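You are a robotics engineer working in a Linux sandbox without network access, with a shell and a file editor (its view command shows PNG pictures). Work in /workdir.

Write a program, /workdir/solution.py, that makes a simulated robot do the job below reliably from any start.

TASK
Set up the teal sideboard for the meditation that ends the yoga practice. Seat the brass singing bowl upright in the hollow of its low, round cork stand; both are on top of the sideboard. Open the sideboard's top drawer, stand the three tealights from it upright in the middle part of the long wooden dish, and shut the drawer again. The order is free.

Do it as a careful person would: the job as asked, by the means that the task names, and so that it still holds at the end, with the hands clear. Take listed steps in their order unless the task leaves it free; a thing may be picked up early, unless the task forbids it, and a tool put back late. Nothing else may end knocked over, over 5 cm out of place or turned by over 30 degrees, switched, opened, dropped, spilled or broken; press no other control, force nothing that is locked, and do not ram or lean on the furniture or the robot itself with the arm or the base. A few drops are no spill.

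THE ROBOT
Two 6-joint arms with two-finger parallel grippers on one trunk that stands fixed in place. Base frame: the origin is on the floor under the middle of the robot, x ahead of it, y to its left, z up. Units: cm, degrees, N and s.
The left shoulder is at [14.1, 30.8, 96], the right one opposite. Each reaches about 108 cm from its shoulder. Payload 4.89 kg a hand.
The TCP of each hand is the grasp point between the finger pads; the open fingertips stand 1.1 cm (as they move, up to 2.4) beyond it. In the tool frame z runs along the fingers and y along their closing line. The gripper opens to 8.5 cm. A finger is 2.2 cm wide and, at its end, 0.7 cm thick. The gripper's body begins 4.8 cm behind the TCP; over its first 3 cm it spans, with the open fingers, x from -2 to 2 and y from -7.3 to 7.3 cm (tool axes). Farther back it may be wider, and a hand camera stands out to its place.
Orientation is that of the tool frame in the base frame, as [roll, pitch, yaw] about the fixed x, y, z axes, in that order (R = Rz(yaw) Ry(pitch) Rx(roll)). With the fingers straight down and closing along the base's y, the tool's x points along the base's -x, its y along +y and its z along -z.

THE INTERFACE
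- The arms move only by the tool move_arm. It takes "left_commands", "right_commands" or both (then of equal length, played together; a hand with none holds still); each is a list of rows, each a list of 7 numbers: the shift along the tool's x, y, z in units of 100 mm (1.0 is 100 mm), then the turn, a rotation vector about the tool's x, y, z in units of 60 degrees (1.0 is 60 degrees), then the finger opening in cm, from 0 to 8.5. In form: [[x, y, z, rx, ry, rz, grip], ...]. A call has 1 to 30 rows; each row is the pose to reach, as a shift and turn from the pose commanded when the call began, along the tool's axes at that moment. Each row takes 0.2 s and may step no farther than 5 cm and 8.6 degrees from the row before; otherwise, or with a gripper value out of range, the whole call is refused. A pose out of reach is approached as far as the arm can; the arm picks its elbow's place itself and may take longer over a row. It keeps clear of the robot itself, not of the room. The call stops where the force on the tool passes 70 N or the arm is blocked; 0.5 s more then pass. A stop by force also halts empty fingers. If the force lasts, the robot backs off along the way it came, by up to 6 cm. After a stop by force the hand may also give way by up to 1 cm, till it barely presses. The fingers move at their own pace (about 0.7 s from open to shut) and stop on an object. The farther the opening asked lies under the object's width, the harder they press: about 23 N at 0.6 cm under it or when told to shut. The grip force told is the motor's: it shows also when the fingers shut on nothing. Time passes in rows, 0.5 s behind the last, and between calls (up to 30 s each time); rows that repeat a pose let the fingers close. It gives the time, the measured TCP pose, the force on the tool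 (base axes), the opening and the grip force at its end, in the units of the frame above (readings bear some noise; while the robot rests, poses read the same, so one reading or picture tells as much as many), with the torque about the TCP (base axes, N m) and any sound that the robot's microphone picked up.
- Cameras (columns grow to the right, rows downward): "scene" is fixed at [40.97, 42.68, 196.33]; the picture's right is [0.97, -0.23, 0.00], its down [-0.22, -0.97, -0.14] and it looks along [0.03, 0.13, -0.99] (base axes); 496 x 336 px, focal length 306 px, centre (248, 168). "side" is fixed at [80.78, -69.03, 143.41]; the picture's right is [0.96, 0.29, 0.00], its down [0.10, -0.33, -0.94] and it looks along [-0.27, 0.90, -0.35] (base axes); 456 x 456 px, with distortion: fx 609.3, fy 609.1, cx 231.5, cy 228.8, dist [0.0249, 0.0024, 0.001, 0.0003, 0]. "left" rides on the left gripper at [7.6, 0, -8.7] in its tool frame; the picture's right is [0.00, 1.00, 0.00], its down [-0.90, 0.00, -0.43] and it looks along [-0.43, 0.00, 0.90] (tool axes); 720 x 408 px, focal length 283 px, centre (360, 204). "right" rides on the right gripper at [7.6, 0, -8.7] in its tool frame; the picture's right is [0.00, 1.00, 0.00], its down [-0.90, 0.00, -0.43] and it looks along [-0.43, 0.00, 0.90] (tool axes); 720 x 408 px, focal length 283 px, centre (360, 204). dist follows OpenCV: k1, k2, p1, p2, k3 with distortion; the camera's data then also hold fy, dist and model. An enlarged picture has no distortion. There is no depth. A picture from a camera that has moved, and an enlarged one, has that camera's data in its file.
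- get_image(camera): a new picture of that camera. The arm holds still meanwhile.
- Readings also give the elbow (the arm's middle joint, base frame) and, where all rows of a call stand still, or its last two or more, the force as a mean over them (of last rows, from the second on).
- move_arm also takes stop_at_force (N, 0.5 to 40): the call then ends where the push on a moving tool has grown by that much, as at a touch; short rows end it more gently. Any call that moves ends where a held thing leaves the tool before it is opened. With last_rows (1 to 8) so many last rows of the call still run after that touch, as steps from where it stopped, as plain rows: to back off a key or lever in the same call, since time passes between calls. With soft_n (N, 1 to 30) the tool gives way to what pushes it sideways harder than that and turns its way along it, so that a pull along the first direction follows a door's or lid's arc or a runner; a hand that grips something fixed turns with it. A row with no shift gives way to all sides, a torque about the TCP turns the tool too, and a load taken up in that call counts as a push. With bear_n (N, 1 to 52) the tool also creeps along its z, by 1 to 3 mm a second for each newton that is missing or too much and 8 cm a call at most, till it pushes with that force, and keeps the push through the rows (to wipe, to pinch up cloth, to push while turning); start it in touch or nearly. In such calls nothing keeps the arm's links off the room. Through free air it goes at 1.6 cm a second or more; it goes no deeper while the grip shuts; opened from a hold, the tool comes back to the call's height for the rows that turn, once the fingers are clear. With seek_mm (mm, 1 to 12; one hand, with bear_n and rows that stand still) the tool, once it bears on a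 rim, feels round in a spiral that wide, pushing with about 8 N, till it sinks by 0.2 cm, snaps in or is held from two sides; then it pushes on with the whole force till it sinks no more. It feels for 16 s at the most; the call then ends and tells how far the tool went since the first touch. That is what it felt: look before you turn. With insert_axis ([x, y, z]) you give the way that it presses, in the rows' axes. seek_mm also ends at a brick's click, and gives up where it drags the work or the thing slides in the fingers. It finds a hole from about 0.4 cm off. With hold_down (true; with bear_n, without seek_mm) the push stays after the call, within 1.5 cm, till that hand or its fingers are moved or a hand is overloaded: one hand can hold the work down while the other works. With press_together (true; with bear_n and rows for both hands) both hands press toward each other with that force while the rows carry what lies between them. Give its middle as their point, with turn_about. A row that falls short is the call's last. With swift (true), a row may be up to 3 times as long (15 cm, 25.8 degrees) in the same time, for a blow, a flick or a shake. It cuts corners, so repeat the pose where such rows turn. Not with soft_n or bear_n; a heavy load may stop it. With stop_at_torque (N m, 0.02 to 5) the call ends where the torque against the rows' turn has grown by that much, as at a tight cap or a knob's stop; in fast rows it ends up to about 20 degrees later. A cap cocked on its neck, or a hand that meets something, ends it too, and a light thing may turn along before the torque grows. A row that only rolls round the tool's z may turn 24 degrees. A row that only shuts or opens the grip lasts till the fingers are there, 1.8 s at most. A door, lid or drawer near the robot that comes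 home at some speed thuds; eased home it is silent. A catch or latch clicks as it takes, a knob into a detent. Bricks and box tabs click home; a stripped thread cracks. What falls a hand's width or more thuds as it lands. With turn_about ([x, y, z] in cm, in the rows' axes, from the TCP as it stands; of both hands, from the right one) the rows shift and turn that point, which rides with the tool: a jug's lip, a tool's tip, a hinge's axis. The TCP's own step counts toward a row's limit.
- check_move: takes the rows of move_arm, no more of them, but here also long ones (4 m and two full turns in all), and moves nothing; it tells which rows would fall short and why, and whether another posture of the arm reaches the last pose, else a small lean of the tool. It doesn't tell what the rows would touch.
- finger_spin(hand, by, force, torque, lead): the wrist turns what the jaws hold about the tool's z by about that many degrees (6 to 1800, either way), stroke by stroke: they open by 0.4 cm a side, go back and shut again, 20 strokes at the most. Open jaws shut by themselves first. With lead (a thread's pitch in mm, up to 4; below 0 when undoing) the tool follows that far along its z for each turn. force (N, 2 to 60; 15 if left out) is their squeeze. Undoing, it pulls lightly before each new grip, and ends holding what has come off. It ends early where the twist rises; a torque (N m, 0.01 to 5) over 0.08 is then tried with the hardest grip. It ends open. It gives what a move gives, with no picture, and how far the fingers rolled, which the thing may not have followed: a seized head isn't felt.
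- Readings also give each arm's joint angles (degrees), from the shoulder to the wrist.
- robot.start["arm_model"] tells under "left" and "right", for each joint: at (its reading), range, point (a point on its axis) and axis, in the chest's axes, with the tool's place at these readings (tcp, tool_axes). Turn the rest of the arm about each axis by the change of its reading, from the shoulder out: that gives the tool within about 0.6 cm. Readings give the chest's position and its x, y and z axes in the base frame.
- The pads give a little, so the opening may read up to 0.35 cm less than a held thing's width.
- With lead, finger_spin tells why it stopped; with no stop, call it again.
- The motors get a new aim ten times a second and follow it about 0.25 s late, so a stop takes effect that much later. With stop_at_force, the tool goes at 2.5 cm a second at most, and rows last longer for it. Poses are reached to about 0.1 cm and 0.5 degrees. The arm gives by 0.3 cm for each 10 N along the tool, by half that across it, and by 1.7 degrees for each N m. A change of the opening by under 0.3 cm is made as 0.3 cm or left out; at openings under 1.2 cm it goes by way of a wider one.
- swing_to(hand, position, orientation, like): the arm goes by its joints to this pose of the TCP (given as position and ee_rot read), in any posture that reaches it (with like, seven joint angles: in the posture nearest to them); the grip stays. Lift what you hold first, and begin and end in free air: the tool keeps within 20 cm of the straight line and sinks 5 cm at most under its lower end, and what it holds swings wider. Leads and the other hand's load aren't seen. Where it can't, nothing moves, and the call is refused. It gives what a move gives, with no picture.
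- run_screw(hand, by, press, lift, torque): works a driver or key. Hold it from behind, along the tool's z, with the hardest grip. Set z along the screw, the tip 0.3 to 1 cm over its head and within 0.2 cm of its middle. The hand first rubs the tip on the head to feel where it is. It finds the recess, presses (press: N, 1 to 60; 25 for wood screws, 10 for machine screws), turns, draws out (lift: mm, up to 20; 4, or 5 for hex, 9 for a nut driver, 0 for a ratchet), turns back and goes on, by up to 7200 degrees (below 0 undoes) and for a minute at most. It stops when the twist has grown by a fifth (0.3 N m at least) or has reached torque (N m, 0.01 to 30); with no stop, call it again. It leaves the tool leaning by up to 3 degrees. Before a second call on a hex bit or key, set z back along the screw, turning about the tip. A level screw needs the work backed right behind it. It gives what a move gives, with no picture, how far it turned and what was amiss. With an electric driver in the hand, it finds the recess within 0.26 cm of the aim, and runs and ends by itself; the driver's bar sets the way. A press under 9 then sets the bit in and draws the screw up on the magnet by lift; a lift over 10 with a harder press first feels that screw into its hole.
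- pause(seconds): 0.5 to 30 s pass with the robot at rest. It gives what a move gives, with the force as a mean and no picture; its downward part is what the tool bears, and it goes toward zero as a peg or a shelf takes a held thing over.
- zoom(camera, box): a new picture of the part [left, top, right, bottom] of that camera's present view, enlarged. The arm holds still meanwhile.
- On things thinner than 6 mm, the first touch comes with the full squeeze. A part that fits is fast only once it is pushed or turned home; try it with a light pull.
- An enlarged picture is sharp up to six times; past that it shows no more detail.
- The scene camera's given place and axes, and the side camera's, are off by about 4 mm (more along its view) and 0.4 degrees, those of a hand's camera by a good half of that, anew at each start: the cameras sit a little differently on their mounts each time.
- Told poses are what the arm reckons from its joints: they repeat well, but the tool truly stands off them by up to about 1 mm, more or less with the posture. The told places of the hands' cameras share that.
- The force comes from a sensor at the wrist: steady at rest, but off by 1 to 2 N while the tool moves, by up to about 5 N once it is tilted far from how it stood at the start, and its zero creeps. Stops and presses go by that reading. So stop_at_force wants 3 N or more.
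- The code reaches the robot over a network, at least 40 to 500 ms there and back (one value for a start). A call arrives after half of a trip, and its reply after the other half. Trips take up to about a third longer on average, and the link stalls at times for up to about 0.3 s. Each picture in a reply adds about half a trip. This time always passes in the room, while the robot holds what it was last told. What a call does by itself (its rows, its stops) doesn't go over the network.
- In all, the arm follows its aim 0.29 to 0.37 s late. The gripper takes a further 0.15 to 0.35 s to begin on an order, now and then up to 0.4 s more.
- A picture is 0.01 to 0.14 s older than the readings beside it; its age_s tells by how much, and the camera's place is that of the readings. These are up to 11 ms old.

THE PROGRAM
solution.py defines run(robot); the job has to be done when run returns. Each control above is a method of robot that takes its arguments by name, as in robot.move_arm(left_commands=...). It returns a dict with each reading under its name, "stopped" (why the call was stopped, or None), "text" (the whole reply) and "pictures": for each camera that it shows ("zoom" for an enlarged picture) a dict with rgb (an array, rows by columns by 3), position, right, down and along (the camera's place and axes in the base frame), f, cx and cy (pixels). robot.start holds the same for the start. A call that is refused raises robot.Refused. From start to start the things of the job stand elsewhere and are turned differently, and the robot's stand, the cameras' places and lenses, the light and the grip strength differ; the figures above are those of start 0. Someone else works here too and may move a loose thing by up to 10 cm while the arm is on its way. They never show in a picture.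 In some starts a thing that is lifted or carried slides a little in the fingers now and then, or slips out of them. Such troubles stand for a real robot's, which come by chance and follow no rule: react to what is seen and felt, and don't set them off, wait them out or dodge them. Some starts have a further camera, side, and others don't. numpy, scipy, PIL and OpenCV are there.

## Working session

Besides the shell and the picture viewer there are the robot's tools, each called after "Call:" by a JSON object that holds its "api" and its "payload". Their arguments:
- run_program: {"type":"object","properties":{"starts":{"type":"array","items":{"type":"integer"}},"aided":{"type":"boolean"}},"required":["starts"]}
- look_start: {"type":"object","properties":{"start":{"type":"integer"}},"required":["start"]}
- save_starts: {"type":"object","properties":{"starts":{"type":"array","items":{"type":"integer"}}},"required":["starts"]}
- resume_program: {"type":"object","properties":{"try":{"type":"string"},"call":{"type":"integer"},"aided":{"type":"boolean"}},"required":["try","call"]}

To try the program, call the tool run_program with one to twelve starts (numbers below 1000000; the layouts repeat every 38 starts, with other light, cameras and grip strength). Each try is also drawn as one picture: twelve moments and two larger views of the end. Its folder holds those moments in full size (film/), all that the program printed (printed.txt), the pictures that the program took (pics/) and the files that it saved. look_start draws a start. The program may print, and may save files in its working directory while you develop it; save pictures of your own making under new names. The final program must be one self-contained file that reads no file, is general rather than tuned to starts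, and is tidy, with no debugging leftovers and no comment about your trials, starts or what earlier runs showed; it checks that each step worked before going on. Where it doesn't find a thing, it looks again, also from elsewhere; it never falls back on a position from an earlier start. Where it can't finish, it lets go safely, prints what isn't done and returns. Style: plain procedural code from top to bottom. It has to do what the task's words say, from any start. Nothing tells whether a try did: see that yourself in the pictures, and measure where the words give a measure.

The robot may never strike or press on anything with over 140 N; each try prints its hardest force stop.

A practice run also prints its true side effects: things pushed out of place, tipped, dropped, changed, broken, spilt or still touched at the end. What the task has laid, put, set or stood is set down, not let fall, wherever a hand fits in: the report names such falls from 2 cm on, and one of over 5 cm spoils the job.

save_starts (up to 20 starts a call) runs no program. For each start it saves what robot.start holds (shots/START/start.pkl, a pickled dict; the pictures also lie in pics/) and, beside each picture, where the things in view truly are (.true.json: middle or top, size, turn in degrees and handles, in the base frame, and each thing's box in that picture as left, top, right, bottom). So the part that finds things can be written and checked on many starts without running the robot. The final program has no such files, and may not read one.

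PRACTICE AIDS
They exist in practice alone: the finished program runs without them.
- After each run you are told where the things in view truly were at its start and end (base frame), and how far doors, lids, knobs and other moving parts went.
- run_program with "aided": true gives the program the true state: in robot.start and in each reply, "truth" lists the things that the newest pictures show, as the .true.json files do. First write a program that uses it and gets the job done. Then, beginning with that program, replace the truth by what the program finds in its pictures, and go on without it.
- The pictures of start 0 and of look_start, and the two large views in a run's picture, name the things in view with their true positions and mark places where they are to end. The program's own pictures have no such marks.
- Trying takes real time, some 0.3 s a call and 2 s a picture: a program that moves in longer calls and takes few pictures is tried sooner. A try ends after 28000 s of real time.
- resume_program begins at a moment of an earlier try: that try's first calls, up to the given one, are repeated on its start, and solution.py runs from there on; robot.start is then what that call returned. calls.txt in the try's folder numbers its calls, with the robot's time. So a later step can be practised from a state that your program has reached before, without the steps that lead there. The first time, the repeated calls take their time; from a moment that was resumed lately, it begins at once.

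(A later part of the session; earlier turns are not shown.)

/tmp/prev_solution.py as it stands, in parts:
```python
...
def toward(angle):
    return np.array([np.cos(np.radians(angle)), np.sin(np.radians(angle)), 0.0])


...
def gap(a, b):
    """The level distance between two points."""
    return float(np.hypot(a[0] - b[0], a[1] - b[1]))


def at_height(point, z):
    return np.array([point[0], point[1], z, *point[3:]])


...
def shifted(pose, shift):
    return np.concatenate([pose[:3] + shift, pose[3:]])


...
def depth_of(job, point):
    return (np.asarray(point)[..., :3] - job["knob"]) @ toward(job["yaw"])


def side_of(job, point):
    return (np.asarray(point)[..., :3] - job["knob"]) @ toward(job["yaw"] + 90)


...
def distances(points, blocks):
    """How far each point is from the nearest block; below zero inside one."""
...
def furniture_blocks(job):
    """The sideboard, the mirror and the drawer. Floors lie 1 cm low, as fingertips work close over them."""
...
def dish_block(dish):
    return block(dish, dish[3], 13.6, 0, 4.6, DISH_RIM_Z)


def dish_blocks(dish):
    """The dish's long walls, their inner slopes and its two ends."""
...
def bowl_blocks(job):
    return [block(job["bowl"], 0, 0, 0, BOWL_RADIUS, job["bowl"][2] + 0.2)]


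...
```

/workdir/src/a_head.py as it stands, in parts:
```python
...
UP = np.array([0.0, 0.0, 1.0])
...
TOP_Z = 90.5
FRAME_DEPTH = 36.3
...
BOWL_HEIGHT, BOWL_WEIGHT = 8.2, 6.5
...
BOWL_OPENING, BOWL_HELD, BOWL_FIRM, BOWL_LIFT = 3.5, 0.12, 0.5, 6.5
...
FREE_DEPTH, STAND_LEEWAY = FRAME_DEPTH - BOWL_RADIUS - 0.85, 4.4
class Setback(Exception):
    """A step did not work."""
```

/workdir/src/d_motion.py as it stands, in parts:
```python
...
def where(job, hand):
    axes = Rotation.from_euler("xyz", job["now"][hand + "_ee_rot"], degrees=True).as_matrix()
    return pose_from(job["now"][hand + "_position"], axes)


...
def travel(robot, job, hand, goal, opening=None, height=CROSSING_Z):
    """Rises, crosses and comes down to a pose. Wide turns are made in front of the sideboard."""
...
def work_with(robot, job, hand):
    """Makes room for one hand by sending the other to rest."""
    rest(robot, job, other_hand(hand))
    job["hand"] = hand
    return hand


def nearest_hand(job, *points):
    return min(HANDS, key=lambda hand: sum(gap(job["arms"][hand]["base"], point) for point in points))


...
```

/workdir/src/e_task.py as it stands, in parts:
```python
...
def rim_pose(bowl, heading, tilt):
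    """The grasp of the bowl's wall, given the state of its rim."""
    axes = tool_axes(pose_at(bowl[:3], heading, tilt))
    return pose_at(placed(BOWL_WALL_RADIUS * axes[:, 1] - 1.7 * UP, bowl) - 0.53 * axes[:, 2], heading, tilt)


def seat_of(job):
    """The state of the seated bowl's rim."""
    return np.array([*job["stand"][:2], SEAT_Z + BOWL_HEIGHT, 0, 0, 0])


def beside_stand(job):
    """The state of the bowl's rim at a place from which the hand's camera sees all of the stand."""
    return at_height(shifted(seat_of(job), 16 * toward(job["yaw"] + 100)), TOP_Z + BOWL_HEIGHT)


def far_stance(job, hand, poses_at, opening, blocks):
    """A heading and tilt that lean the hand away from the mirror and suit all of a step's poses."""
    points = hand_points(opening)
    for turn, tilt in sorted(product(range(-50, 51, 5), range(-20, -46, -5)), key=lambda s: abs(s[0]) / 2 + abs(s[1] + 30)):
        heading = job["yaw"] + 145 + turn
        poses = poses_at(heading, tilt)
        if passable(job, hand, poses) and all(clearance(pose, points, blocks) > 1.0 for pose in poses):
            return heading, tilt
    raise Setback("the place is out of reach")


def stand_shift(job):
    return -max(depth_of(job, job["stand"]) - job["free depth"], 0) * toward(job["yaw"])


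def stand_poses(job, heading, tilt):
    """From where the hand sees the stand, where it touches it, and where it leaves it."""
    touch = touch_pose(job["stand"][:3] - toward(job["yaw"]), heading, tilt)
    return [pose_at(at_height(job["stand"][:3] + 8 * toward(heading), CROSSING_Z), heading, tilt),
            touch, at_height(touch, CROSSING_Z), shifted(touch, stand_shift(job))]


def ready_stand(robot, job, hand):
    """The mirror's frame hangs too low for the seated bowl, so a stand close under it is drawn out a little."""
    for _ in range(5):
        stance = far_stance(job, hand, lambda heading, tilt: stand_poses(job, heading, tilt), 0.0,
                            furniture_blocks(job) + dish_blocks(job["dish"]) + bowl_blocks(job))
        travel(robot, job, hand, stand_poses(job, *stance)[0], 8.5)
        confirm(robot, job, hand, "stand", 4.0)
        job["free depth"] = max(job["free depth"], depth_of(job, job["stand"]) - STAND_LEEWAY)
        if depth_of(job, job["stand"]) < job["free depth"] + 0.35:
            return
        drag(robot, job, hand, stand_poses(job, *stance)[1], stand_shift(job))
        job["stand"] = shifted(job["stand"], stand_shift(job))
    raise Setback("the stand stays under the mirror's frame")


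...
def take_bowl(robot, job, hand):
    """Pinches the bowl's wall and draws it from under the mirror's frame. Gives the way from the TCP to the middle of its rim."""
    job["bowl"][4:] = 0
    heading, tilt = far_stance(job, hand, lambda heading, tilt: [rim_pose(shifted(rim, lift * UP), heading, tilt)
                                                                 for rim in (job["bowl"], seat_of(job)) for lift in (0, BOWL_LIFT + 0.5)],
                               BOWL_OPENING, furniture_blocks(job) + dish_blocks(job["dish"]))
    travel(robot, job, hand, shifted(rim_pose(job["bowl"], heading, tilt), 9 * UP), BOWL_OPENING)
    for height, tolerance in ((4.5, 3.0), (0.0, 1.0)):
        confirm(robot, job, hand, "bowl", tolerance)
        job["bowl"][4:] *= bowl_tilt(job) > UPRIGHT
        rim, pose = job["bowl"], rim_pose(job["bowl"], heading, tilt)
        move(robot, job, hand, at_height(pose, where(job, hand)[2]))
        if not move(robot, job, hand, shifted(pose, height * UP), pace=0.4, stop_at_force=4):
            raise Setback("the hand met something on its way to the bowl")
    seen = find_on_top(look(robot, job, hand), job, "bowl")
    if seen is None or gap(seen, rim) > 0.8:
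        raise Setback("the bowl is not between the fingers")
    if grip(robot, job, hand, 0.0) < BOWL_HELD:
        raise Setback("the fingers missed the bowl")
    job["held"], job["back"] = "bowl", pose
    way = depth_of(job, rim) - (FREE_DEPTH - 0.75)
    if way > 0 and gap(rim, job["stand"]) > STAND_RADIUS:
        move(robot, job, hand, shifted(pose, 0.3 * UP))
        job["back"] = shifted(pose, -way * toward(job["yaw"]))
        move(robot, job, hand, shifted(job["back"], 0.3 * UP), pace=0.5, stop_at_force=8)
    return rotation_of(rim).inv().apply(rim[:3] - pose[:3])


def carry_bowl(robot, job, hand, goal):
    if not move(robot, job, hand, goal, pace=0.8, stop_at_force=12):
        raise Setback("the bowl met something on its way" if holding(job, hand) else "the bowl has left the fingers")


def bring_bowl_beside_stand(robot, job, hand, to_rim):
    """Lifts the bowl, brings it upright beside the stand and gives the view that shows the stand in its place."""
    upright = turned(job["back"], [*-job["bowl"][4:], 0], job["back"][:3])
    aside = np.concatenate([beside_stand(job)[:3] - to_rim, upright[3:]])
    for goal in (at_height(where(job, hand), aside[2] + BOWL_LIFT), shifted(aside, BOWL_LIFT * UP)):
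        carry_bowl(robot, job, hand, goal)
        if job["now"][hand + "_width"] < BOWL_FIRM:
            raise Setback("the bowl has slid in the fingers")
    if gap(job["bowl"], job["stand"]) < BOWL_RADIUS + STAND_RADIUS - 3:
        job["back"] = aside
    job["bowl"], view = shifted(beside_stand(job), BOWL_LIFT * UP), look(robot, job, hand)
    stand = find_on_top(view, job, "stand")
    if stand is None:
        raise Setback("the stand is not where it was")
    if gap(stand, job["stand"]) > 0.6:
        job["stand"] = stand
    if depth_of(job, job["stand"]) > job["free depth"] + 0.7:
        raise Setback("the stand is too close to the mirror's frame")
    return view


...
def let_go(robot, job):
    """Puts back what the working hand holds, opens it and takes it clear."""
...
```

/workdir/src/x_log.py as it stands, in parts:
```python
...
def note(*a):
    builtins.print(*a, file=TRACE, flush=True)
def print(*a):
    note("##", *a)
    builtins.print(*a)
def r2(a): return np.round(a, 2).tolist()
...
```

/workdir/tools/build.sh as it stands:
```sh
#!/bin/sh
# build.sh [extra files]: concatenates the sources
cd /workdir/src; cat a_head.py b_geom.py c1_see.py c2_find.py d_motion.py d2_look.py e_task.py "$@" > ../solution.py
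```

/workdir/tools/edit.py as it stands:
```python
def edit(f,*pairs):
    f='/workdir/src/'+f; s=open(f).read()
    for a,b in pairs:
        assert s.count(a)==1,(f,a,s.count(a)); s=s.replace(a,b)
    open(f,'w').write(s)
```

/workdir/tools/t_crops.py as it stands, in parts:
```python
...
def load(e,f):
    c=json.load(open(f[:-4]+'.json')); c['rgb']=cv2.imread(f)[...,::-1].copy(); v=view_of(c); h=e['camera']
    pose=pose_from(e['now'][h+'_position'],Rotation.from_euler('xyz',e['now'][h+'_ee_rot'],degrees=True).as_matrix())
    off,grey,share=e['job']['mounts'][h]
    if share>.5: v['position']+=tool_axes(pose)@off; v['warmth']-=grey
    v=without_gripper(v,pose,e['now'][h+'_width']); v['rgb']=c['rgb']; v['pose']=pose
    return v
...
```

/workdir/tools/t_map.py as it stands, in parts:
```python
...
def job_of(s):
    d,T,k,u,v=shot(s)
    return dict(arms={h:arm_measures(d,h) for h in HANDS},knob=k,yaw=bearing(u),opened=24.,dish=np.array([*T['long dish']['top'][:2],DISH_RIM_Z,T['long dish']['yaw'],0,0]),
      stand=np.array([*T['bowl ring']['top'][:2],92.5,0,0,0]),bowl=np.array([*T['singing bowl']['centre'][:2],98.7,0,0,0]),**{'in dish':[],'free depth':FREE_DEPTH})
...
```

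```bash
cd /workdir; cp keep/solution_v3.py solution.py; cat tools/t_feas2.py | head -60; cat tools/t_beside.py | head -60; ls runs/046_start41048/pics | grep png | tail -14; cat runs/046_start41048/pics/197_left.json; grep -n "F bowl\|F stand\|F dish\|F knob" runs/048_start41048/trace.txt | tail -14
```

```text
import sys; sys.path.insert(0,'/workdir/tools')
exec(''.join(open('/workdir/src/'+f).read() for f in ('a_head.py','b_geom.py','d_motion.py','e_task.py')))
from shots import *
for s in range(38):
    d,T,k,u,v=shot(s)
    job=dict(arms={h:arm_measures(d,h) for h in HANDS},knob=k,yaw=bearing(u),opened=0)
    job["dish"] = np.array([*T["long dish"]["top"][:2], DISH_RIM_Z, T["long dish"]["yaw"]])
    job["stand"] = at_height(T["bowl ring"]["top"], STAND_RIM_Z)
    job["bowl"] = at_height(T["singing bowl"]["centre"], TOP_Z + BOWL_HEIGHT)
    h=nearest_hand(job, spot(job,-12,0,0), job['dish'])
    if s in (10,17,18,34,35): print(s,[[round(float(slot_pose(job,h,a,t,UP)[1])) for t in (-15,-10,-5,0,5,10,15)] for a in SLOTS])
import sys; sys.path.insert(0,'/workdir/tools')
from t_map import *
for s in range(38):
    job=job_of(s); d,T,k,u,v=shot(s)
    job['stand']=shifted(job['stand'],stand_shift(job))
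    b=beside_stand(job)
    others=[(n,round(gap(b,t.get('centre',t.get('top'))),0)) for n,t in T.items() if n not in('singing bowl','bowl ring','long dish') and (t.get('centre') or t.get('top')) and gap(b,t.get('centre',t.get('top')))<25]
    print(s,'bowl uv',np.round([depth_of(job,job['bowl']),side_of(job,job['bowl'])]),'stand',np.round([depth_of(job,job['stand']),side_of(job,job['stand'])]),'beside',np.round([depth_of(job,b),side_of(job,b)]),'dish dist %.1f'%distances(b[:3]*[1,1,0],[dish_block(job['dish'])]),others)
187_left.png
190_left.png
197_left.png
199_left.png
201_left.png
203_left.png
208_left.png
212_left.png
216_left.png
219_left.png
223_left.png
225_left.png
235_left.png
241_left.png
{"position": [49.18, 5.05, 135.88], "right": [0.0037, 1.0, -0.0015], "down": [0.724, -0.0017, 0.6898], "along": [0.6898, -0.0037, -0.724], "f": 282.9, "cx": 360.0, "cy": 204.0, "age_s": 0.02}151:   F dish [73.28, -4.36, 95.55, -90.59, 0.0, 0.0] ERR [-0.14, 0.08, -0.59]
158:   F knob [35.16, -15.01, 80.0] ERR [-0.04, -0.01, 0.0]
168:   F knob [59.13, -14.98, 80.0] ERR [-0.07, 0.02, 0.0]
172:   F dish [73.09, -4.37, 95.55, -90.39, 0.0, 0.0] ERR [-0.13, -0.11, -0.39]
174:   F bowl [80.97, 25.99, 99.1, 0.0, -0.25, 0.69] ERR ([0.17, 0.19], 94.7, 0)
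180:   F stand [89.56, 7.11, 92.5, 0.0, 0.0, 0.0] ERR [0.06, -0.09]
190:   F stand [87.03, 7.1, 92.5, 0.0, 0.0, 0.0] ERR [0.03, -0.1]
194:   F bowl [80.9, 25.73, 98.49, 0.0, -0.25, -0.31] ERR ([0.1, -0.07], 94.7, 0)
199:   F bowl [80.86, 25.78, 98.6, 0.0, -0.21, -0.01] ERR ([0.06, -0.02], 94.7, 0)
204:   F bowl [80.83, 25.8, 98.2, 0.0, -0.54, -1.0] ERR ([0.03, -0.0], 94.7, 0)
209:   F stand [87.01, 7.04, 92.5, 0.0, 0.0, 0.0] ERR [0.01, -0.16]
224:   F bowl [87.0, 7.13, 99.81, 0.0, 0.32, -0.8] ERR ([0.1, 0.03], 95.6, 1)
231:   F bowl [87.29, 7.09, 99.48, 0.0, 1.01, -0.12] ERR ([0.39, -0.01], 95.6, 1)
232:   F dish [73.08, -4.42, 95.55, -90.08, 0.0, 0.0] ERR [-0.08, -0.12, -0.08]
```

```bash
cd /workdir; python - <<'E'
from PIL import Image
import glob
fs=sorted(glob.glob('runs/046_start41048/pics/*_left.png'))
fs=[f for f in fs if int(f.split('/')[-1][:3])>=171][:12]
W,H=480,272
im=Image.new('RGB',(W*3,H*4))
from PIL import ImageDraw
for i,f in enumerate(fs):
    t=Image.open(f).resize((W,H)); ImageDraw.Draw(t).text((5,5),f.split('/')[-1],fill=(255,255,0)); im.paste(t,((i%3)*W,(i//3)*H))
im.save('view/crowded_41048.png')
E
```

```text
(no output)
```

View /workdir/view/crowded_41048.png

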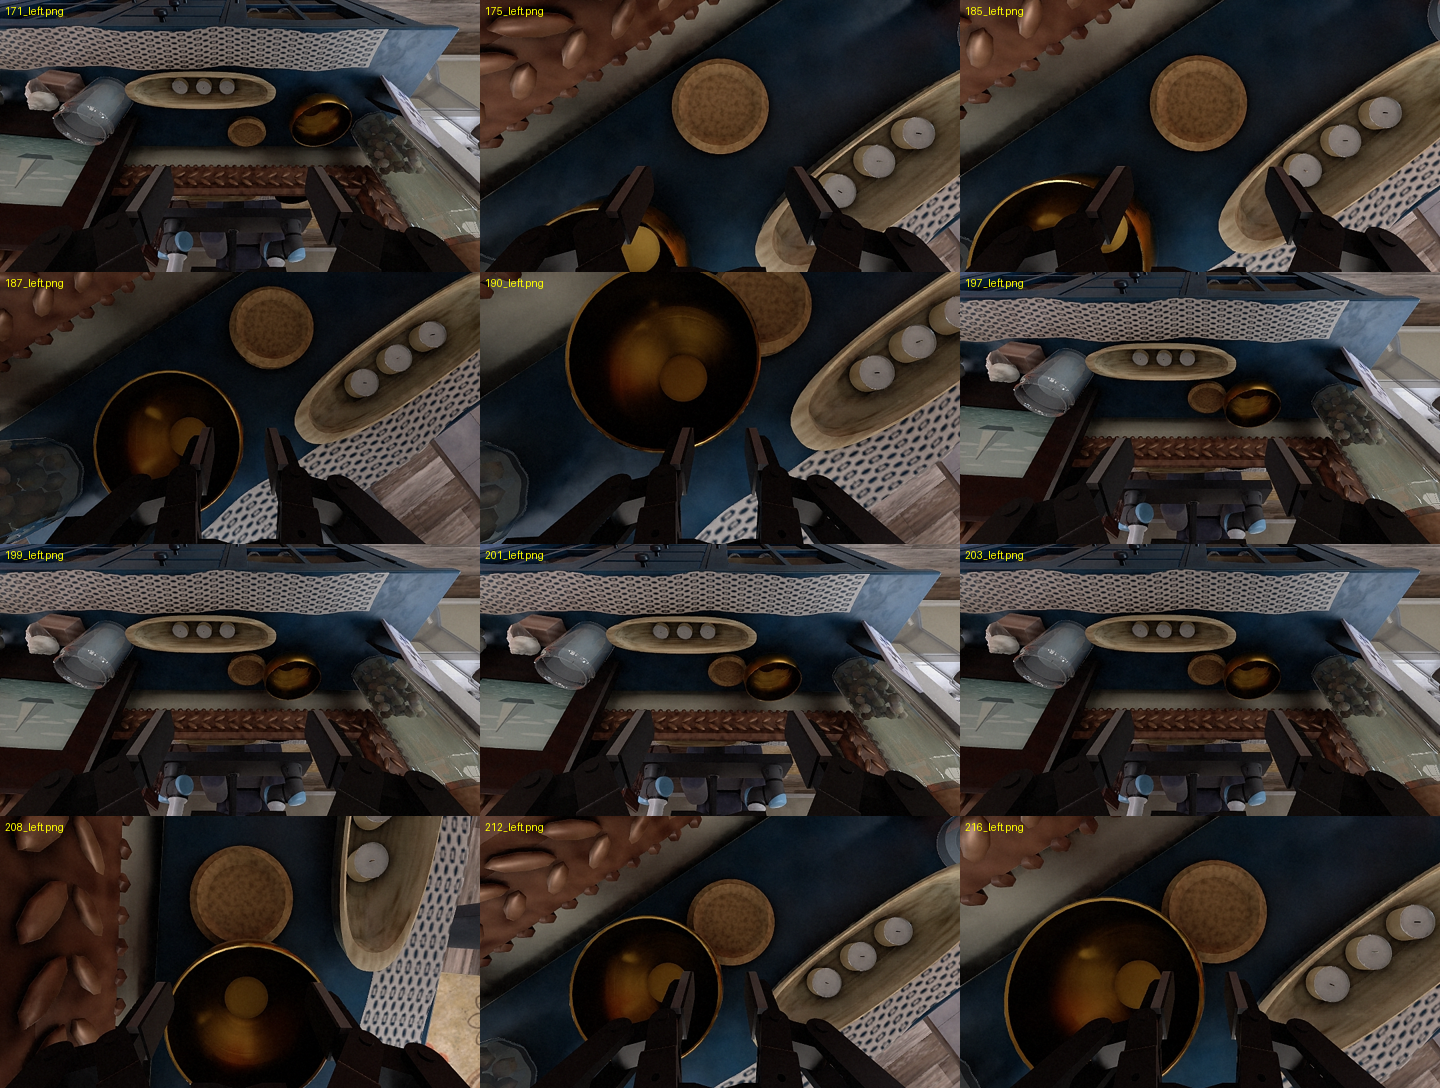

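```bash
cd /workdir; head -30 tools/t_map.py; cat tools/shots.py; nproc
```

```text
import sys; sys.path.insert(0,'/workdir/tools')
exec(''.join(open('/workdir/src/'+f).read() for f in ('a_head.py','b_geom.py','c1_see.py','c2_find.py','d_motion.py','d2_look.py','e_task.py')))
from shots import *
def job_of(s):
    d,T,k,u,v=shot(s)
    return dict(arms={h:arm_measures(d,h) for h in HANDS},knob=k,yaw=bearing(u),opened=24.,dish=np.array([*T['long dish']['top'][:2],DISH_RIM_Z,T['long dish']['yaw'],0,0]),
      stand=np.array([*T['bowl ring']['top'][:2],92.5,0,0,0]),bowl=np.array([*T['singing bowl']['centre'][:2],98.7,0,0,0]),**{'in dish':[],'free depth':FREE_DEPTH})
def row(a):
    s,dep=a; job=job_of(s); hand=nearest_hand(job,spot(job,-12,0,0),job['dish'])
    leans={t:slot_pose(job,hand,-6,t,UP)[1] for t in range(-15,16,5)}; tilts=[t for t,l in leans.items() if l<min(leans.values())+2]
    return '%4.1f '%dep+' '.join('%4.1f'%min(best_grasp(job,hand,spot(job,dep-24,sd,76.05),[],tilts)[0],9) for sd in(-11,-9.5,-8,-6.5,-5,-2.5,0,5,8,11))+' '+str(tilts[::len(tilts)-1 or 1])
if __name__=='__main__':
    from multiprocessing import Pool
    for s in eval(sys.argv[1]): print(s); print('\n'.join(Pool(2).map(row,[(s,d) for d in(6.6,8,9.5,11,13,15,17,19,21,23)])))
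import pickle,json,glob,numpy as np
def shot(s):
    d=pickle.load(open(f'/workdir/shots/{s}/start.pkl','rb'))
    T={}
    for f in glob.glob(f'/workdir/shots/{s}/pics/*.true.json'):
        for t in json.load(open(f))['things']: T[t['name']]=t
    dr=T['top drawer of the sideboard']; k=np.array(dr['handles'][0]); u=-np.array(dr['axis']); u/=np.linalg.norm(u); v=np.array([-u[1],u[0],0])
    return d,T,k,u,v
2
```

```bash
cd /workdir; cat > tools/t_crowd.py <<'E'
import sys; sys.path.insert(0,'/workdir/tools')
from t_map import *
from collections import Counter
def stance(job,hand,poses_at,opening,blocks):
    try: far_stance(job,hand,poses_at,opening,blocks); return True
    except Setback: return False
def free(job):
    b,s=job['bowl'],job['stand']
    return (gap(b,s)>11.0 and distances(b[:3]*[1,1,0],[dish_block(job['dish'])])>7.0 and distances(s[:3]*[1,1,0],[dish_block(job['dish'])])>5.0
            and 6<depth_of(job,b)<FRAME_DEPTH-5.5 and 6<depth_of(job,s)<FRAME_DEPTH+0.5 and side_of(job,b)<50)
def one(a):
    s,n=a; rng=np.random.default_rng(s); out=[]
    base=job_of(s); base['opened']=0
    while len(out)<n:
        job=dict(base); what=rng.choice(['bowl','stand']); drawn=rng.random()<0.5
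        if drawn and what=='bowl': job['stand']=shifted(job['stand'],stand_shift(job))
        job[what]=shifted(job[what],rng.uniform(3,10)*toward(rng.uniform(0,360)))
        if not free(job): continue
        hand=nearest_hand(job,job['bowl'],job['stand'])
        job['free depth']=max(job['free depth'],depth_of(job,job['stand'])-STAND_LEEWAY)
        need=depth_of(job,job['stand'])>job['free depth']+0.35
        B=furniture_blocks(job)+dish_blocks(job['dish'])
        look_ok=stance(job,hand,lambda h,t:stand_poses(job,h,t)[:1],8.5,B+bowl_blocks(job))
        full=stance(job,hand,lambda h,t:stand_poses(job,h,t),0.0,B+bowl_blocks(job))
        nobowl=full or stance(job,hand,lambda h,t:stand_poses(job,h,t),0.0,B)
        j2=dict(job); j2['stand']=shifted(job['stand'],stand_shift(job))
        j3=dict(job); j3['bowl']=beside_stand(job)
        aside=full or stance(j3,hand,lambda h,t:stand_poses(job,h,t),0.0,B+bowl_blocks(j3))
        grasp=stance(j2,hand,lambda h,t:[rim_pose(shifted(r,l*UP),h,t) for r in (j2['bowl'],seat_of(j2)) for l in (0,BOWL_LIFT+.5)],BOWL_OPENING,B)
        out.append((s,what,bool(need),look_ok,full,nobowl,aside,grasp,round(gap(job['bowl'],job['stand']),1),
                    np.round([depth_of(job,job['bowl']),side_of(job,job['bowl']),depth_of(job,job['stand']),side_of(job,job['stand'])],1).tolist()))
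    return out
if __name__=='__main__':
    from multiprocessing import Pool
    R=sum(Pool(2).map(one,[(s,int(sys.argv[1])) for s in range(38)]),[])
    pickle.dump(R,open('/tmp/crowd.pkl','wb'))
    print('what need look full nobowl aside grasp')
    for k,v in sorted(Counter(r[1:8] for r in R).items()): print(k,v)
    print('gaps of no full stance',sorted(r[8] for r in R if not r[4] and r[5]))
E
time OMP_NUM_THREADS=1 python tools/t_crowd.py 30
```

```text
what need look full nobowl aside grasp
(np.str_('bowl'), False, True, False, True, True, False) 1
(np.str_('bowl'), False, True, False, True, True, True) 8
(np.str_('bowl'), False, True, True, True, True, False) 1
(np.str_('bowl'), False, True, True, True, True, True) 309
(np.str_('bowl'), True, True, False, True, True, True) 20
(np.str_('bowl'), True, True, True, True, True, True) 213
(np.str_('stand'), False, True, False, True, True, True) 1
(np.str_('stand'), False, True, True, True, True, True) 211
(np.str_('stand'), True, True, False, False, False, False) 1
(np.str_('stand'), True, True, False, False, False, True) 78
(np.str_('stand'), True, True, False, True, False, True) 4
(np.str_('stand'), True, True, False, True, True, True) 35
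(np.str_('stand'), True, True, True, True, True, True) 258
gaps of no full stance [11.0, 11.0, 11.1, 11.1, 11.4, 11.4, 11.4, 11.5, 11.8, 11.9, 12.1, 12.2, 12.2, 12.3, 12.4, 12.8, 12.9, 12.9, 13.0, 13.0, 13.3, 13.4, 13.5, 13.5, 13.6, 13.7, 14.0, 14.0, 14.1, 14.1, 14.1, 14.2, 14.3, 14.4, 14.4, 14.5, 14.6, 15.0, 15.2, 15.2, 15.4, 15.4, 15.7, 15.8, 15.8, 16.1, 16.2, 16.4, 16.5, 16.5, 16.5, 16.6, 16.6, 16.6, 16.7, 16.9, 17.2, 17.5, 17.6, 18.0, 18.2, 18.3, 18.4, 18.5, 18.5, 19.0, 19.1, 19.9, 20.8]
real	0m42.202s
user	1m16.828s
sys	0m0.106s
```

```bash
cd /workdir; cat runs/*/printed.txt old/*/printed.txt 2>/dev/null | grep -h "Setback\|Not done" | sed 's/[0-9.]\+ cm/N cm/' | cut -c1-100 | sort | uniq -c | sort -rn | head -40; ls runs | wc -l; python - <<'E'
import pickle,numpy as np
R=pickle.load(open('/tmp/crowd.pkl','rb'))
print('stand depths with no stance even without the bowl',sorted(r[9][2] for r in R if not r[5]))
print('ok depths',sorted(r[9][2] for r in R if r[5])[-40:])
print([r for r in R if r[5] and not r[6]])
print([r for r in R if not r[7]])
E
python - <<'E'
import sys; sys.path.insert(0,'/workdir/tools')
from t_map import *
print(sorted(round(float(depth_of(j,j['stand'])),1) for j in map(job_of,range(38))))
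print(sorted(round(float(depth_of(j,j['bowl'])),1) for j in map(job_of,range(38))))
E
```

```text
     80 Setback: dropped.
     47 Setback: there is no room for the hand at the tealight.
     28 Setback: the tealight is not where it was.
     24 Setback: the fingertips did not come down on the thing to be drawn.
     18 Setback: no further tealight is to be seen.
     11 Setback: the stand is not where it was.
     10 Setback: the hand met something on its way to the bowl.
      8 Not done: only 2 of the 3 tealights stand in the dish's middle part.
      7 Setback: the bowl is not where it was.
      5 Setback: the fingers did not find the stand's hollow.
      5 Setback: the drawer stands N cm open.
      4 Setback: the tealight is not between the fingers.
      4 Setback: the left arm does not reach.
      4 Setback: the bowl does not sit upright in the hollow.
      3 <run_path>.Setback: the place is too far for the left arm
      3     raise Setback(f"the place is too far for the {hand} arm")
      2 Setback: the tealight is still upside down.
      2 Setback: the place is out of reach.
      2 Not done: the singing bowl is not seated in its stand.
      1 Setback: the stand is too close to the mirror's frame.
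      1 Setback: the right arm was stopped: stopped in row 10 (right hand): the held thing left the tool; th
      1 Setback: the right arm does not reach.
      1 Setback: the place is too far for the left arm.
      1 Setback: the bowl does not come down in the stand.
      1 Not done: only 1 of the 3 tealights stand in the dish's middle part.
      1 Not done: 0 of the 3 tealights stand in the dish's middle part.
      1 <run_path>.Setback: the left arm does not reach
      1     raise Setback(f"the {hand} arm does not reach")
200
stand depths with no stance even without the bowl [32.5, 33.3, 34.3, 34.6, 34.6, 34.6, 34.7, 34.7, 34.8, 34.8, 34.9, 34.9, 34.9, 34.9, 35.0, 35.0, 35.0, 35.0, 35.1, 35.1, 35.1, 35.2, 35.3, 35.3, 35.3, 35.3, 35.3, 35.4, 35.4, 35.4, 35.4, 35.4, 35.5, 35.5, 35.6, 35.6, 35.6, 35.7, 35.7, 35.7, 35.7, 35.7, 35.7, 35.7, 35.8, 35.8, 35.8, 35.8, 35.9, 35.9, 35.9, 35.9, 36.0, 36.1, 36.1, 36.1, 36.2, 36.3, 36.3, 36.3, 36.3, 36.3, 36.4, 36.4, 36.5, 36.5, 36.6, 36.6, 36.6, 36.7, 36.7, 36.7, 36.7, 36.7, 36.7, 36.8, 36.8, 36.8, 36.8]
ok depths [33.9, 33.9, 34.0, 34.0, 34.0, 34.1, 34.1, 34.1, 34.1, 34.1, 34.1, 34.1, 34.1, 34.1, 34.2, 34.2, 34.2, 34.2, 34.3, 34.3, 34.3, 34.3, 34.3, 34.3, 34.4, 34.4, 34.4, 34.4, 34.5, 34.5, 34.5, 34.5, 34.5, 34.5, 34.6, 34.6, 34.7, 34.7, 34.7, 34.7]
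[(0, np.str_('stand'), True, True, False, True, False, True, 16.7, [19.8, 41.0, 32.7, 30.4]), (12, np.str_('stand'), True, True, False, True, False, True, 15.0, [29.6, 37.5, 34.3, 23.2]), (14, np.str_('stand'), True, True, False, True, False, True, 18.5, [25.5, 41.4, 34.2, 25.1]), (31, np.str_('stand'), True, True, False, True, False, True, 20.8, [19.8, 41.0, 34.1, 25.9])]
[(12, np.str_('bowl'), False, True, True, True, True, False, 18.5, [21.8, 35.7, 27.3, 18.0]), (34, np.str_('bowl'), False, True, False, True, True, False, 14.1, [21.8, 36.0, 27.7, 23.2]), (34, np.str_('stand'), True, True, False, False, False, False, 29.9, [24.0, 42.5, 36.6, 15.4])]
[27.2, 27.3, 27.3, 27.3, 27.8, 28.1, 28.3, 28.7, 28.9, 28.9, 28.9, 28.9, 29.0, 29.1, 29.4, 29.4, 29.6, 29.8, 29.9, 30.0, 30.0, 30.2, 30.2, 30.3, 30.4, 30.4, 30.5, 30.6, 31.0, 31.1, 31.3, 31.3, 31.6, 31.7, 32.1, 32.1, 32.2, 32.3]
[18.5, 19.8, 19.8, 19.8, 19.8, 19.8, 19.8, 19.8, 19.8, 19.8, 21.1, 21.2, 21.2, 21.4, 21.6, 23.1, 23.2, 23.8, 24.0, 25.1, 25.5, 25.6, 27.2, 27.4, 27.6, 27.8, 27.9, 28.1, 28.2, 28.4, 28.8, 29.0, 29.4, 29.6, 29.8, 29.8, 29.9, 30.7]
```

```bash
cd /workdir; grep -l "stand is not where\|stand is too close\|dish is not" runs/*/printed.txt; cat > tools/t_jumps.py <<'E'
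import pickle,glob,numpy as np
for f in sorted(glob.glob('/workdir/runs/*/log.pkl')):
    try: L=pickle.load(open(f,'rb'))
    except Exception: continue
    last={}
    for e in L:
        for t in e.get('truth') or []:
            if t['name'] in('bowl ring','singing bowl','long dish'):
                p=np.array(t.get('centre') or t.get('top'))
                j=e.get('job',{})
                if t['name'] in last and 'knob' in j:
                    q,tag=last[t['name']]
                    d=np.linalg.norm((p-q)[:2])
                    if (t['name']!='singing bowl' and d>4.8) or (t['name']=='long dish' and d>1.5) or (t['name']=='singing bowl' and d>2 and p[2]<94.8 and q[2]<94.8):
                        u=np.array([np.cos(np.radians(j['yaw'])),np.sin(np.radians(j['yaw']))]); v=np.array([-u[1],u[0]])
                        uv=lambda x:np.round([(x[:2]-j['knob'][:2])@u,(x[:2]-j['knob'][:2])@v],1)
                        print(f.split('/')[-2],t['name'],uv(q),'->',uv(p),round(d,1),tag,'->',e.get('tag'))
                last[t['name']]=(p,e.get('tag'))
E
python tools/t_jumps.py | cut -c1-170 | head -60
```

```text
runs/026_start88/printed.txt
runs/029_start89/printed.txt
runs/031_start102/printed.txt
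024_start3 singing bowl [28.1 39.9] -> [21.8 33.8] 8.8 confirm/take_bowl -> confirm/take_bowl
026_start95 singing bowl [27.9 39.3] -> [21.3 38.6] 6.6 confirm/ready_stand -> confirm/take_bowl
030_start112 singing bowl [23.1 42.2] -> [24.  34.4] 7.9 confirm/take_bowl -> confirm/take_bowl
031_start102 bowl ring [27.7 19.5] -> [28.7 13.9] 5.7 bring_bowl_beside_stand/seat_bowl -> overview/seat_bowl
031_start109 singing bowl [28.5 40.2] -> [26.3 40.5] 2.2 take_bowl/seat_bowl -> overview/seat_bowl
031_start110 singing bowl [24.3 42.4] -> [23.7 39.4] 3.1 take_bowl/seat_bowl -> overview/seat_bowl
```

```bash
cd /workdir; python - <<'E'
import sys; sys.path.insert(0,'tools')
from edit import edit
edit('e_task.py',("range(-50, 51, 5), range(-20, -46, -5)), key","range(-50, 116, 5), range(-20, -46, -5)), key"))
E
time OMP_NUM_THREADS=1 python tools/t_crowd.py 30; python - <<'E'
import pickle,numpy as np
R=pickle.load(open('/tmp/crowd.pkl','rb'))
for r in R:
    if (not r[4] and r[5]) or not r[7]: print(r)
E
```

```text
what need look full nobowl aside grasp
(np.str_('bowl'), False, True, False, True, True, False) 1
(np.str_('bowl'), False, True, False, True, True, True) 2
(np.str_('bowl'), False, True, True, True, True, False) 1
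(np.str_('bowl'), False, True, True, True, True, True) 315
(np.str_('bowl'), True, True, False, True, True, True) 6
(np.str_('bowl'), True, True, True, True, True, True) 227
(np.str_('stand'), False, True, True, True, True, True) 212
(np.str_('stand'), True, True, False, False, False, False) 1
(np.str_('stand'), True, True, False, False, False, True) 78
(np.str_('stand'), True, True, False, True, False, True) 1
(np.str_('stand'), True, True, False, True, True, True) 13
(np.str_('stand'), True, True, True, True, True, True) 283
gaps of no full stance [11.0, 11.8, 12.2, 12.8, 12.9, 13.0, 13.3, 13.6, 13.7, 14.1, 14.1, 15.0, 15.4, 15.8, 15.8, 16.5, 17.2, 17.5, 17.6, 18.2, 18.3, 18.4, 18.5]
(1, np.str_('stand'), True, True, False, True, True, True, 18.5, [19.8, 41.0, 34.5, 29.8])
(1, np.str_('stand'), True, True, False, True, True, True, 17.6, [19.8, 41.0, 34.1, 30.7])
(4, np.str_('bowl'), True, True, False, True, True, True, 11.0, [24.5, 31.5, 29.0, 21.4])
(7, np.str_('stand'), True, True, False, True, True, True, 13.6, [19.8, 41.0, 30.4, 32.6])
(12, np.str_('bowl'), False, True, True, True, True, False, 18.5, [21.8, 35.7, 27.3, 18.0])
(12, np.str_('stand'), True, True, False, True, False, True, 15.0, [29.6, 37.5, 34.3, 23.2])
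(16, np.str_('bowl'), True, True, False, True, True, True, 12.8, [23.0, 33.6, 31.6, 24.2])
(17, np.str_('stand'), True, True, False, True, True, True, 18.2, [18.5, 40.8, 32.4, 29.1])
(17, np.str_('bowl'), True, True, False, True, True, True, 12.9, [22.0, 35.4, 30.2, 25.4])
(17, np.str_('stand'), True, True, False, True, True, True, 17.2, [18.5, 40.8, 31.7, 29.8])
(18, np.str_('bowl'), True, True, False, True, True, True, 15.8, [18.9, 34.4, 29.1, 22.4])
(18, np.str_('stand'), True, True, False, True, True, True, 16.5, [23.2, 39.9, 34.3, 27.7])
(18, np.str_('bowl'), False, True, False, True, True, True, 14.1, [17.3, 31.9, 27.7, 22.4])
(27, np.str_('bowl'), True, True, False, True, True, True, 13.0, [22.9, 32.4, 31.0, 22.3])
(28, np.str_('stand'), True, True, False, True, True, True, 17.5, [19.8, 41.0, 33.2, 29.7])
(32, np.str_('stand'), True, True, False, True, True, True, 13.7, [21.1, 41.8, 30.8, 32.1])
(34, np.str_('stand'), True, True, False, True, True, True, 13.3, [24.0, 42.5, 29.6, 30.4])
(34, np.str_('bowl'), True, True, False, True, True, True, 18.3, [20.8, 38.2, 31.3, 23.2])
(34, np.str_('stand'), True, True, False, True, True, True, 15.8, [24.0, 42.5, 33.3, 29.8])
(34, np.str_('bowl'), False, True, False, True, True, False, 14.1, [21.8, 36.0, 27.7, 23.2])
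(34, np.str_('stand'), True, True, False, False, False, False, 29.9, [24.0, 42.5, 36.6, 15.4])
(35, np.str_('stand'), True, True, False, True, True, True, 15.4, [19.8, 41.0, 32.0, 31.6])
(35, np.str_('stand'), True, True, False, True, True, True, 11.8, [19.8, 41.0, 29.1, 33.8])
(35, np.str_('bowl'), False, True, False, True, True, True, 12.2, [18.1, 33.5, 27.2, 25.4])
(35, np.str_('stand'), True, True, False, True, True, True, 18.4, [19.8, 41.0, 34.5, 29.9])
real	0m42.822s
user	1m21.693s
sys	0m0.094s
```

```bash
cd /workdir; cp keep/src_v3/e_task.py src/e_task.py; python - <<'E'
import sys; sys.path.insert(0,'tools')
from edit import edit
edit('e_task.py',
('''    """The state of the bowl's rim at a place from which the hand's camera sees all of the stand."""
    return at_height(shifted(seat_of(job), 16 * toward(job["yaw"] + 100)), TOP_Z + BOWL_HEIGHT)
''','''    """The state of the bowl's rim at a place clear of the mirror's frame from which the hand's camera sees all of the stand."""
    return at_height(shifted(seat_of(job), stand_shift(job) + 16 * toward(job["yaw"] + 100)), TOP_Z + BOWL_HEIGHT)
'''),
('''suit all of a step's poses."""''','''suit all of a step's poses; None if there are none."""'''),
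('''            return heading, tilt
    raise Setback("the place is out of reach")
''','''            return heading, tilt
    return None
'''),
('''    """The mirror's frame hangs too low for the seated bowl, so a stand close under it is drawn out a little."""
''','''    """The mirror's frame hangs too low for the seated bowl, so a stand close under it is drawn out a little.

    Where the bowl leaves the hand no room at the stand, that waits until the bowl has been put aside.
    """
'''),
('''                            furniture_blocks(job) + dish_blocks(job["dish"]) + bowl_blocks(job))
        travel(''','''                            furniture_blocks(job) + dish_blocks(job["dish"]) + bowl_blocks(job))
        if stance is None:
            return
        travel('''),
('''    heading, tilt = far_stance(job, hand, lambda heading, tilt: [rim_pose(shifted(rim, lift * UP), heading, tilt)
                                                                 for rim in (job["bowl"], seat_of(job)) for lift in (0, BOWL_LIFT + 0.5)],
                               BOWL_OPENING, furniture_blocks(job) + dish_blocks(job["dish"]))
''','''    rims = [shifted(rim, lift * UP) for rim in (job["bowl"], shifted(seat_of(job), stand_shift(job))) for lift in (0, BOWL_LIFT + 0.5)]
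    stance = far_stance(job, hand, lambda heading, tilt: [rim_pose(rim, heading, tilt) for rim in rims], BOWL_OPENING,
                        furniture_blocks(job) + dish_blocks(job["dish"]))
    if stance is None:
        raise Setback("there is no room for the hand at the bowl")
    heading, tilt = stance
'''),
('''    if depth_of(job, job["stand"]) > job["free depth"] + 0.7:
        raise''','''    if depth_of(job, job["stand"]) > job["free depth"] + 0.7:
        job["back"] = aside
        raise'''),
)
E
diff keep/src_v3/e_task.py src/e_task.py
cat > src/x_crowd.py <<'E'

# ================= the bowl is first put close to the stand on purpose
PLACES = {4: (24.5, 31.5), 16: (23.0, 33.6), 17: (22.0, 35.4), 18: (18.9, 34.4), 27: (22.9, 32.4), 34: (20.8, 38.2), 35: (18.1, 33.5), 8: (26.5, 33.5)}
_seat = seat_bowl
CROWD = [True]
def seat_bowl(robot, job):
    if CROWD[0]:
        CROWD[0] = False
        hand = work_with(robot, job, nearest_hand(job, job["bowl"], job["stand"]))
        rng = np.random.default_rng(int(abs(robot.start["pictures"]["scene"]["position"][0]) * 1000))
        for _ in range(400):
            place = shifted(job["bowl"], rng.uniform(3, 10) * toward(rng.uniform(0, 360)))
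            trial = {**job, "bowl": place}
            if (gap(place, job["stand"]) > 11.3 and depth_of(job, place) < 26.9 and distances(place[:3] * [1, 1, 0], [dish_block(job["dish"])]) > 8.0
                    and far_stance(trial, hand, lambda h, t: stand_poses(trial, h, t), 0.0, furniture_blocks(job) + dish_blocks(job["dish"]) + bowl_blocks(trial)) is None):
                break
        else:
            note("## no crowding place"); return _seat(robot, job)
        note("## CROWD", r2([depth_of(job, place), side_of(job, place), depth_of(job, job["stand"]), side_of(job, job["stand"])]))
        to_rim = take_bowl(robot, job, hand)
        job["back"] = np.concatenate([at_height(place[:3], TOP_Z + BOWL_HEIGHT) - to_rim, job["back"][3:]])
        carry_bowl(robot, job, hand, shifted(where(job, hand), BOWL_LIFT * UP))
        let_go(robot, job)
        job["bowl"] = place
    return _seat(robot, job)
def stood_places(job): return [0, 0, 0]
def look_into_dish(*a): pass
E
tools/build.sh x_log.py x_crowd.py
```

```text
381,382c381,382
<     """The state of the bowl's rim at a place from which the hand's camera sees all of the stand."""
<     return at_height(shifted(seat_of(job), 16 * toward(job["yaw"] + 100)), TOP_Z + BOWL_HEIGHT)
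---
>     """The state of the bowl's rim at a place clear of the mirror's frame from which the hand's camera sees all of the stand."""
>     return at_height(shifted(seat_of(job), stand_shift(job) + 16 * toward(job["yaw"] + 100)), TOP_Z + BOWL_HEIGHT)
386c386
<     """A heading and tilt that lean the hand away from the mirror and suit all of a step's poses."""
---
>     """A heading and tilt that lean the hand away from the mirror and suit all of a step's poses; None if there are none."""
393c393
<     raise Setback("the place is out of reach")
---
>     return None
408c408,411
<     """The mirror's frame hangs too low for the seated bowl, so a stand close under it is drawn out a little."""
---
>     """The mirror's frame hangs too low for the seated bowl, so a stand close under it is drawn out a little.
> 
>     Where the bowl leaves the hand no room at the stand, that waits until the bowl has been put aside.
>     """
411a415,416
>         if stance is None:
>             return
429,431c434,439
<     heading, tilt = far_stance(job, hand, lambda heading, tilt: [rim_pose(shifted(rim, lift * UP), heading, tilt)
<                                                                  for rim in (job["bowl"], seat_of(job)) for lift in (0, BOWL_LIFT + 0.5)],
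<                                BOWL_OPENING, furniture_blocks(job) + dish_blocks(job["dish"]))
---
>     rims = [shifted(rim, lift * UP) for rim in (job["bowl"], shifted(seat_of(job), stand_shift(job))) for lift in (0, BOWL_LIFT + 0.5)]
>     stance = far_stance(job, hand, lambda heading, tilt: [rim_pose(rim, heading, tilt) for rim in rims], BOWL_OPENING,
>                         furniture_blocks(job) + dish_blocks(job["dish"]))
>     if stance is None:
>         raise Setback("there is no room for the hand at the bowl")
>     heading, tilt = stance
475a484
>         job["back"] = aside
```

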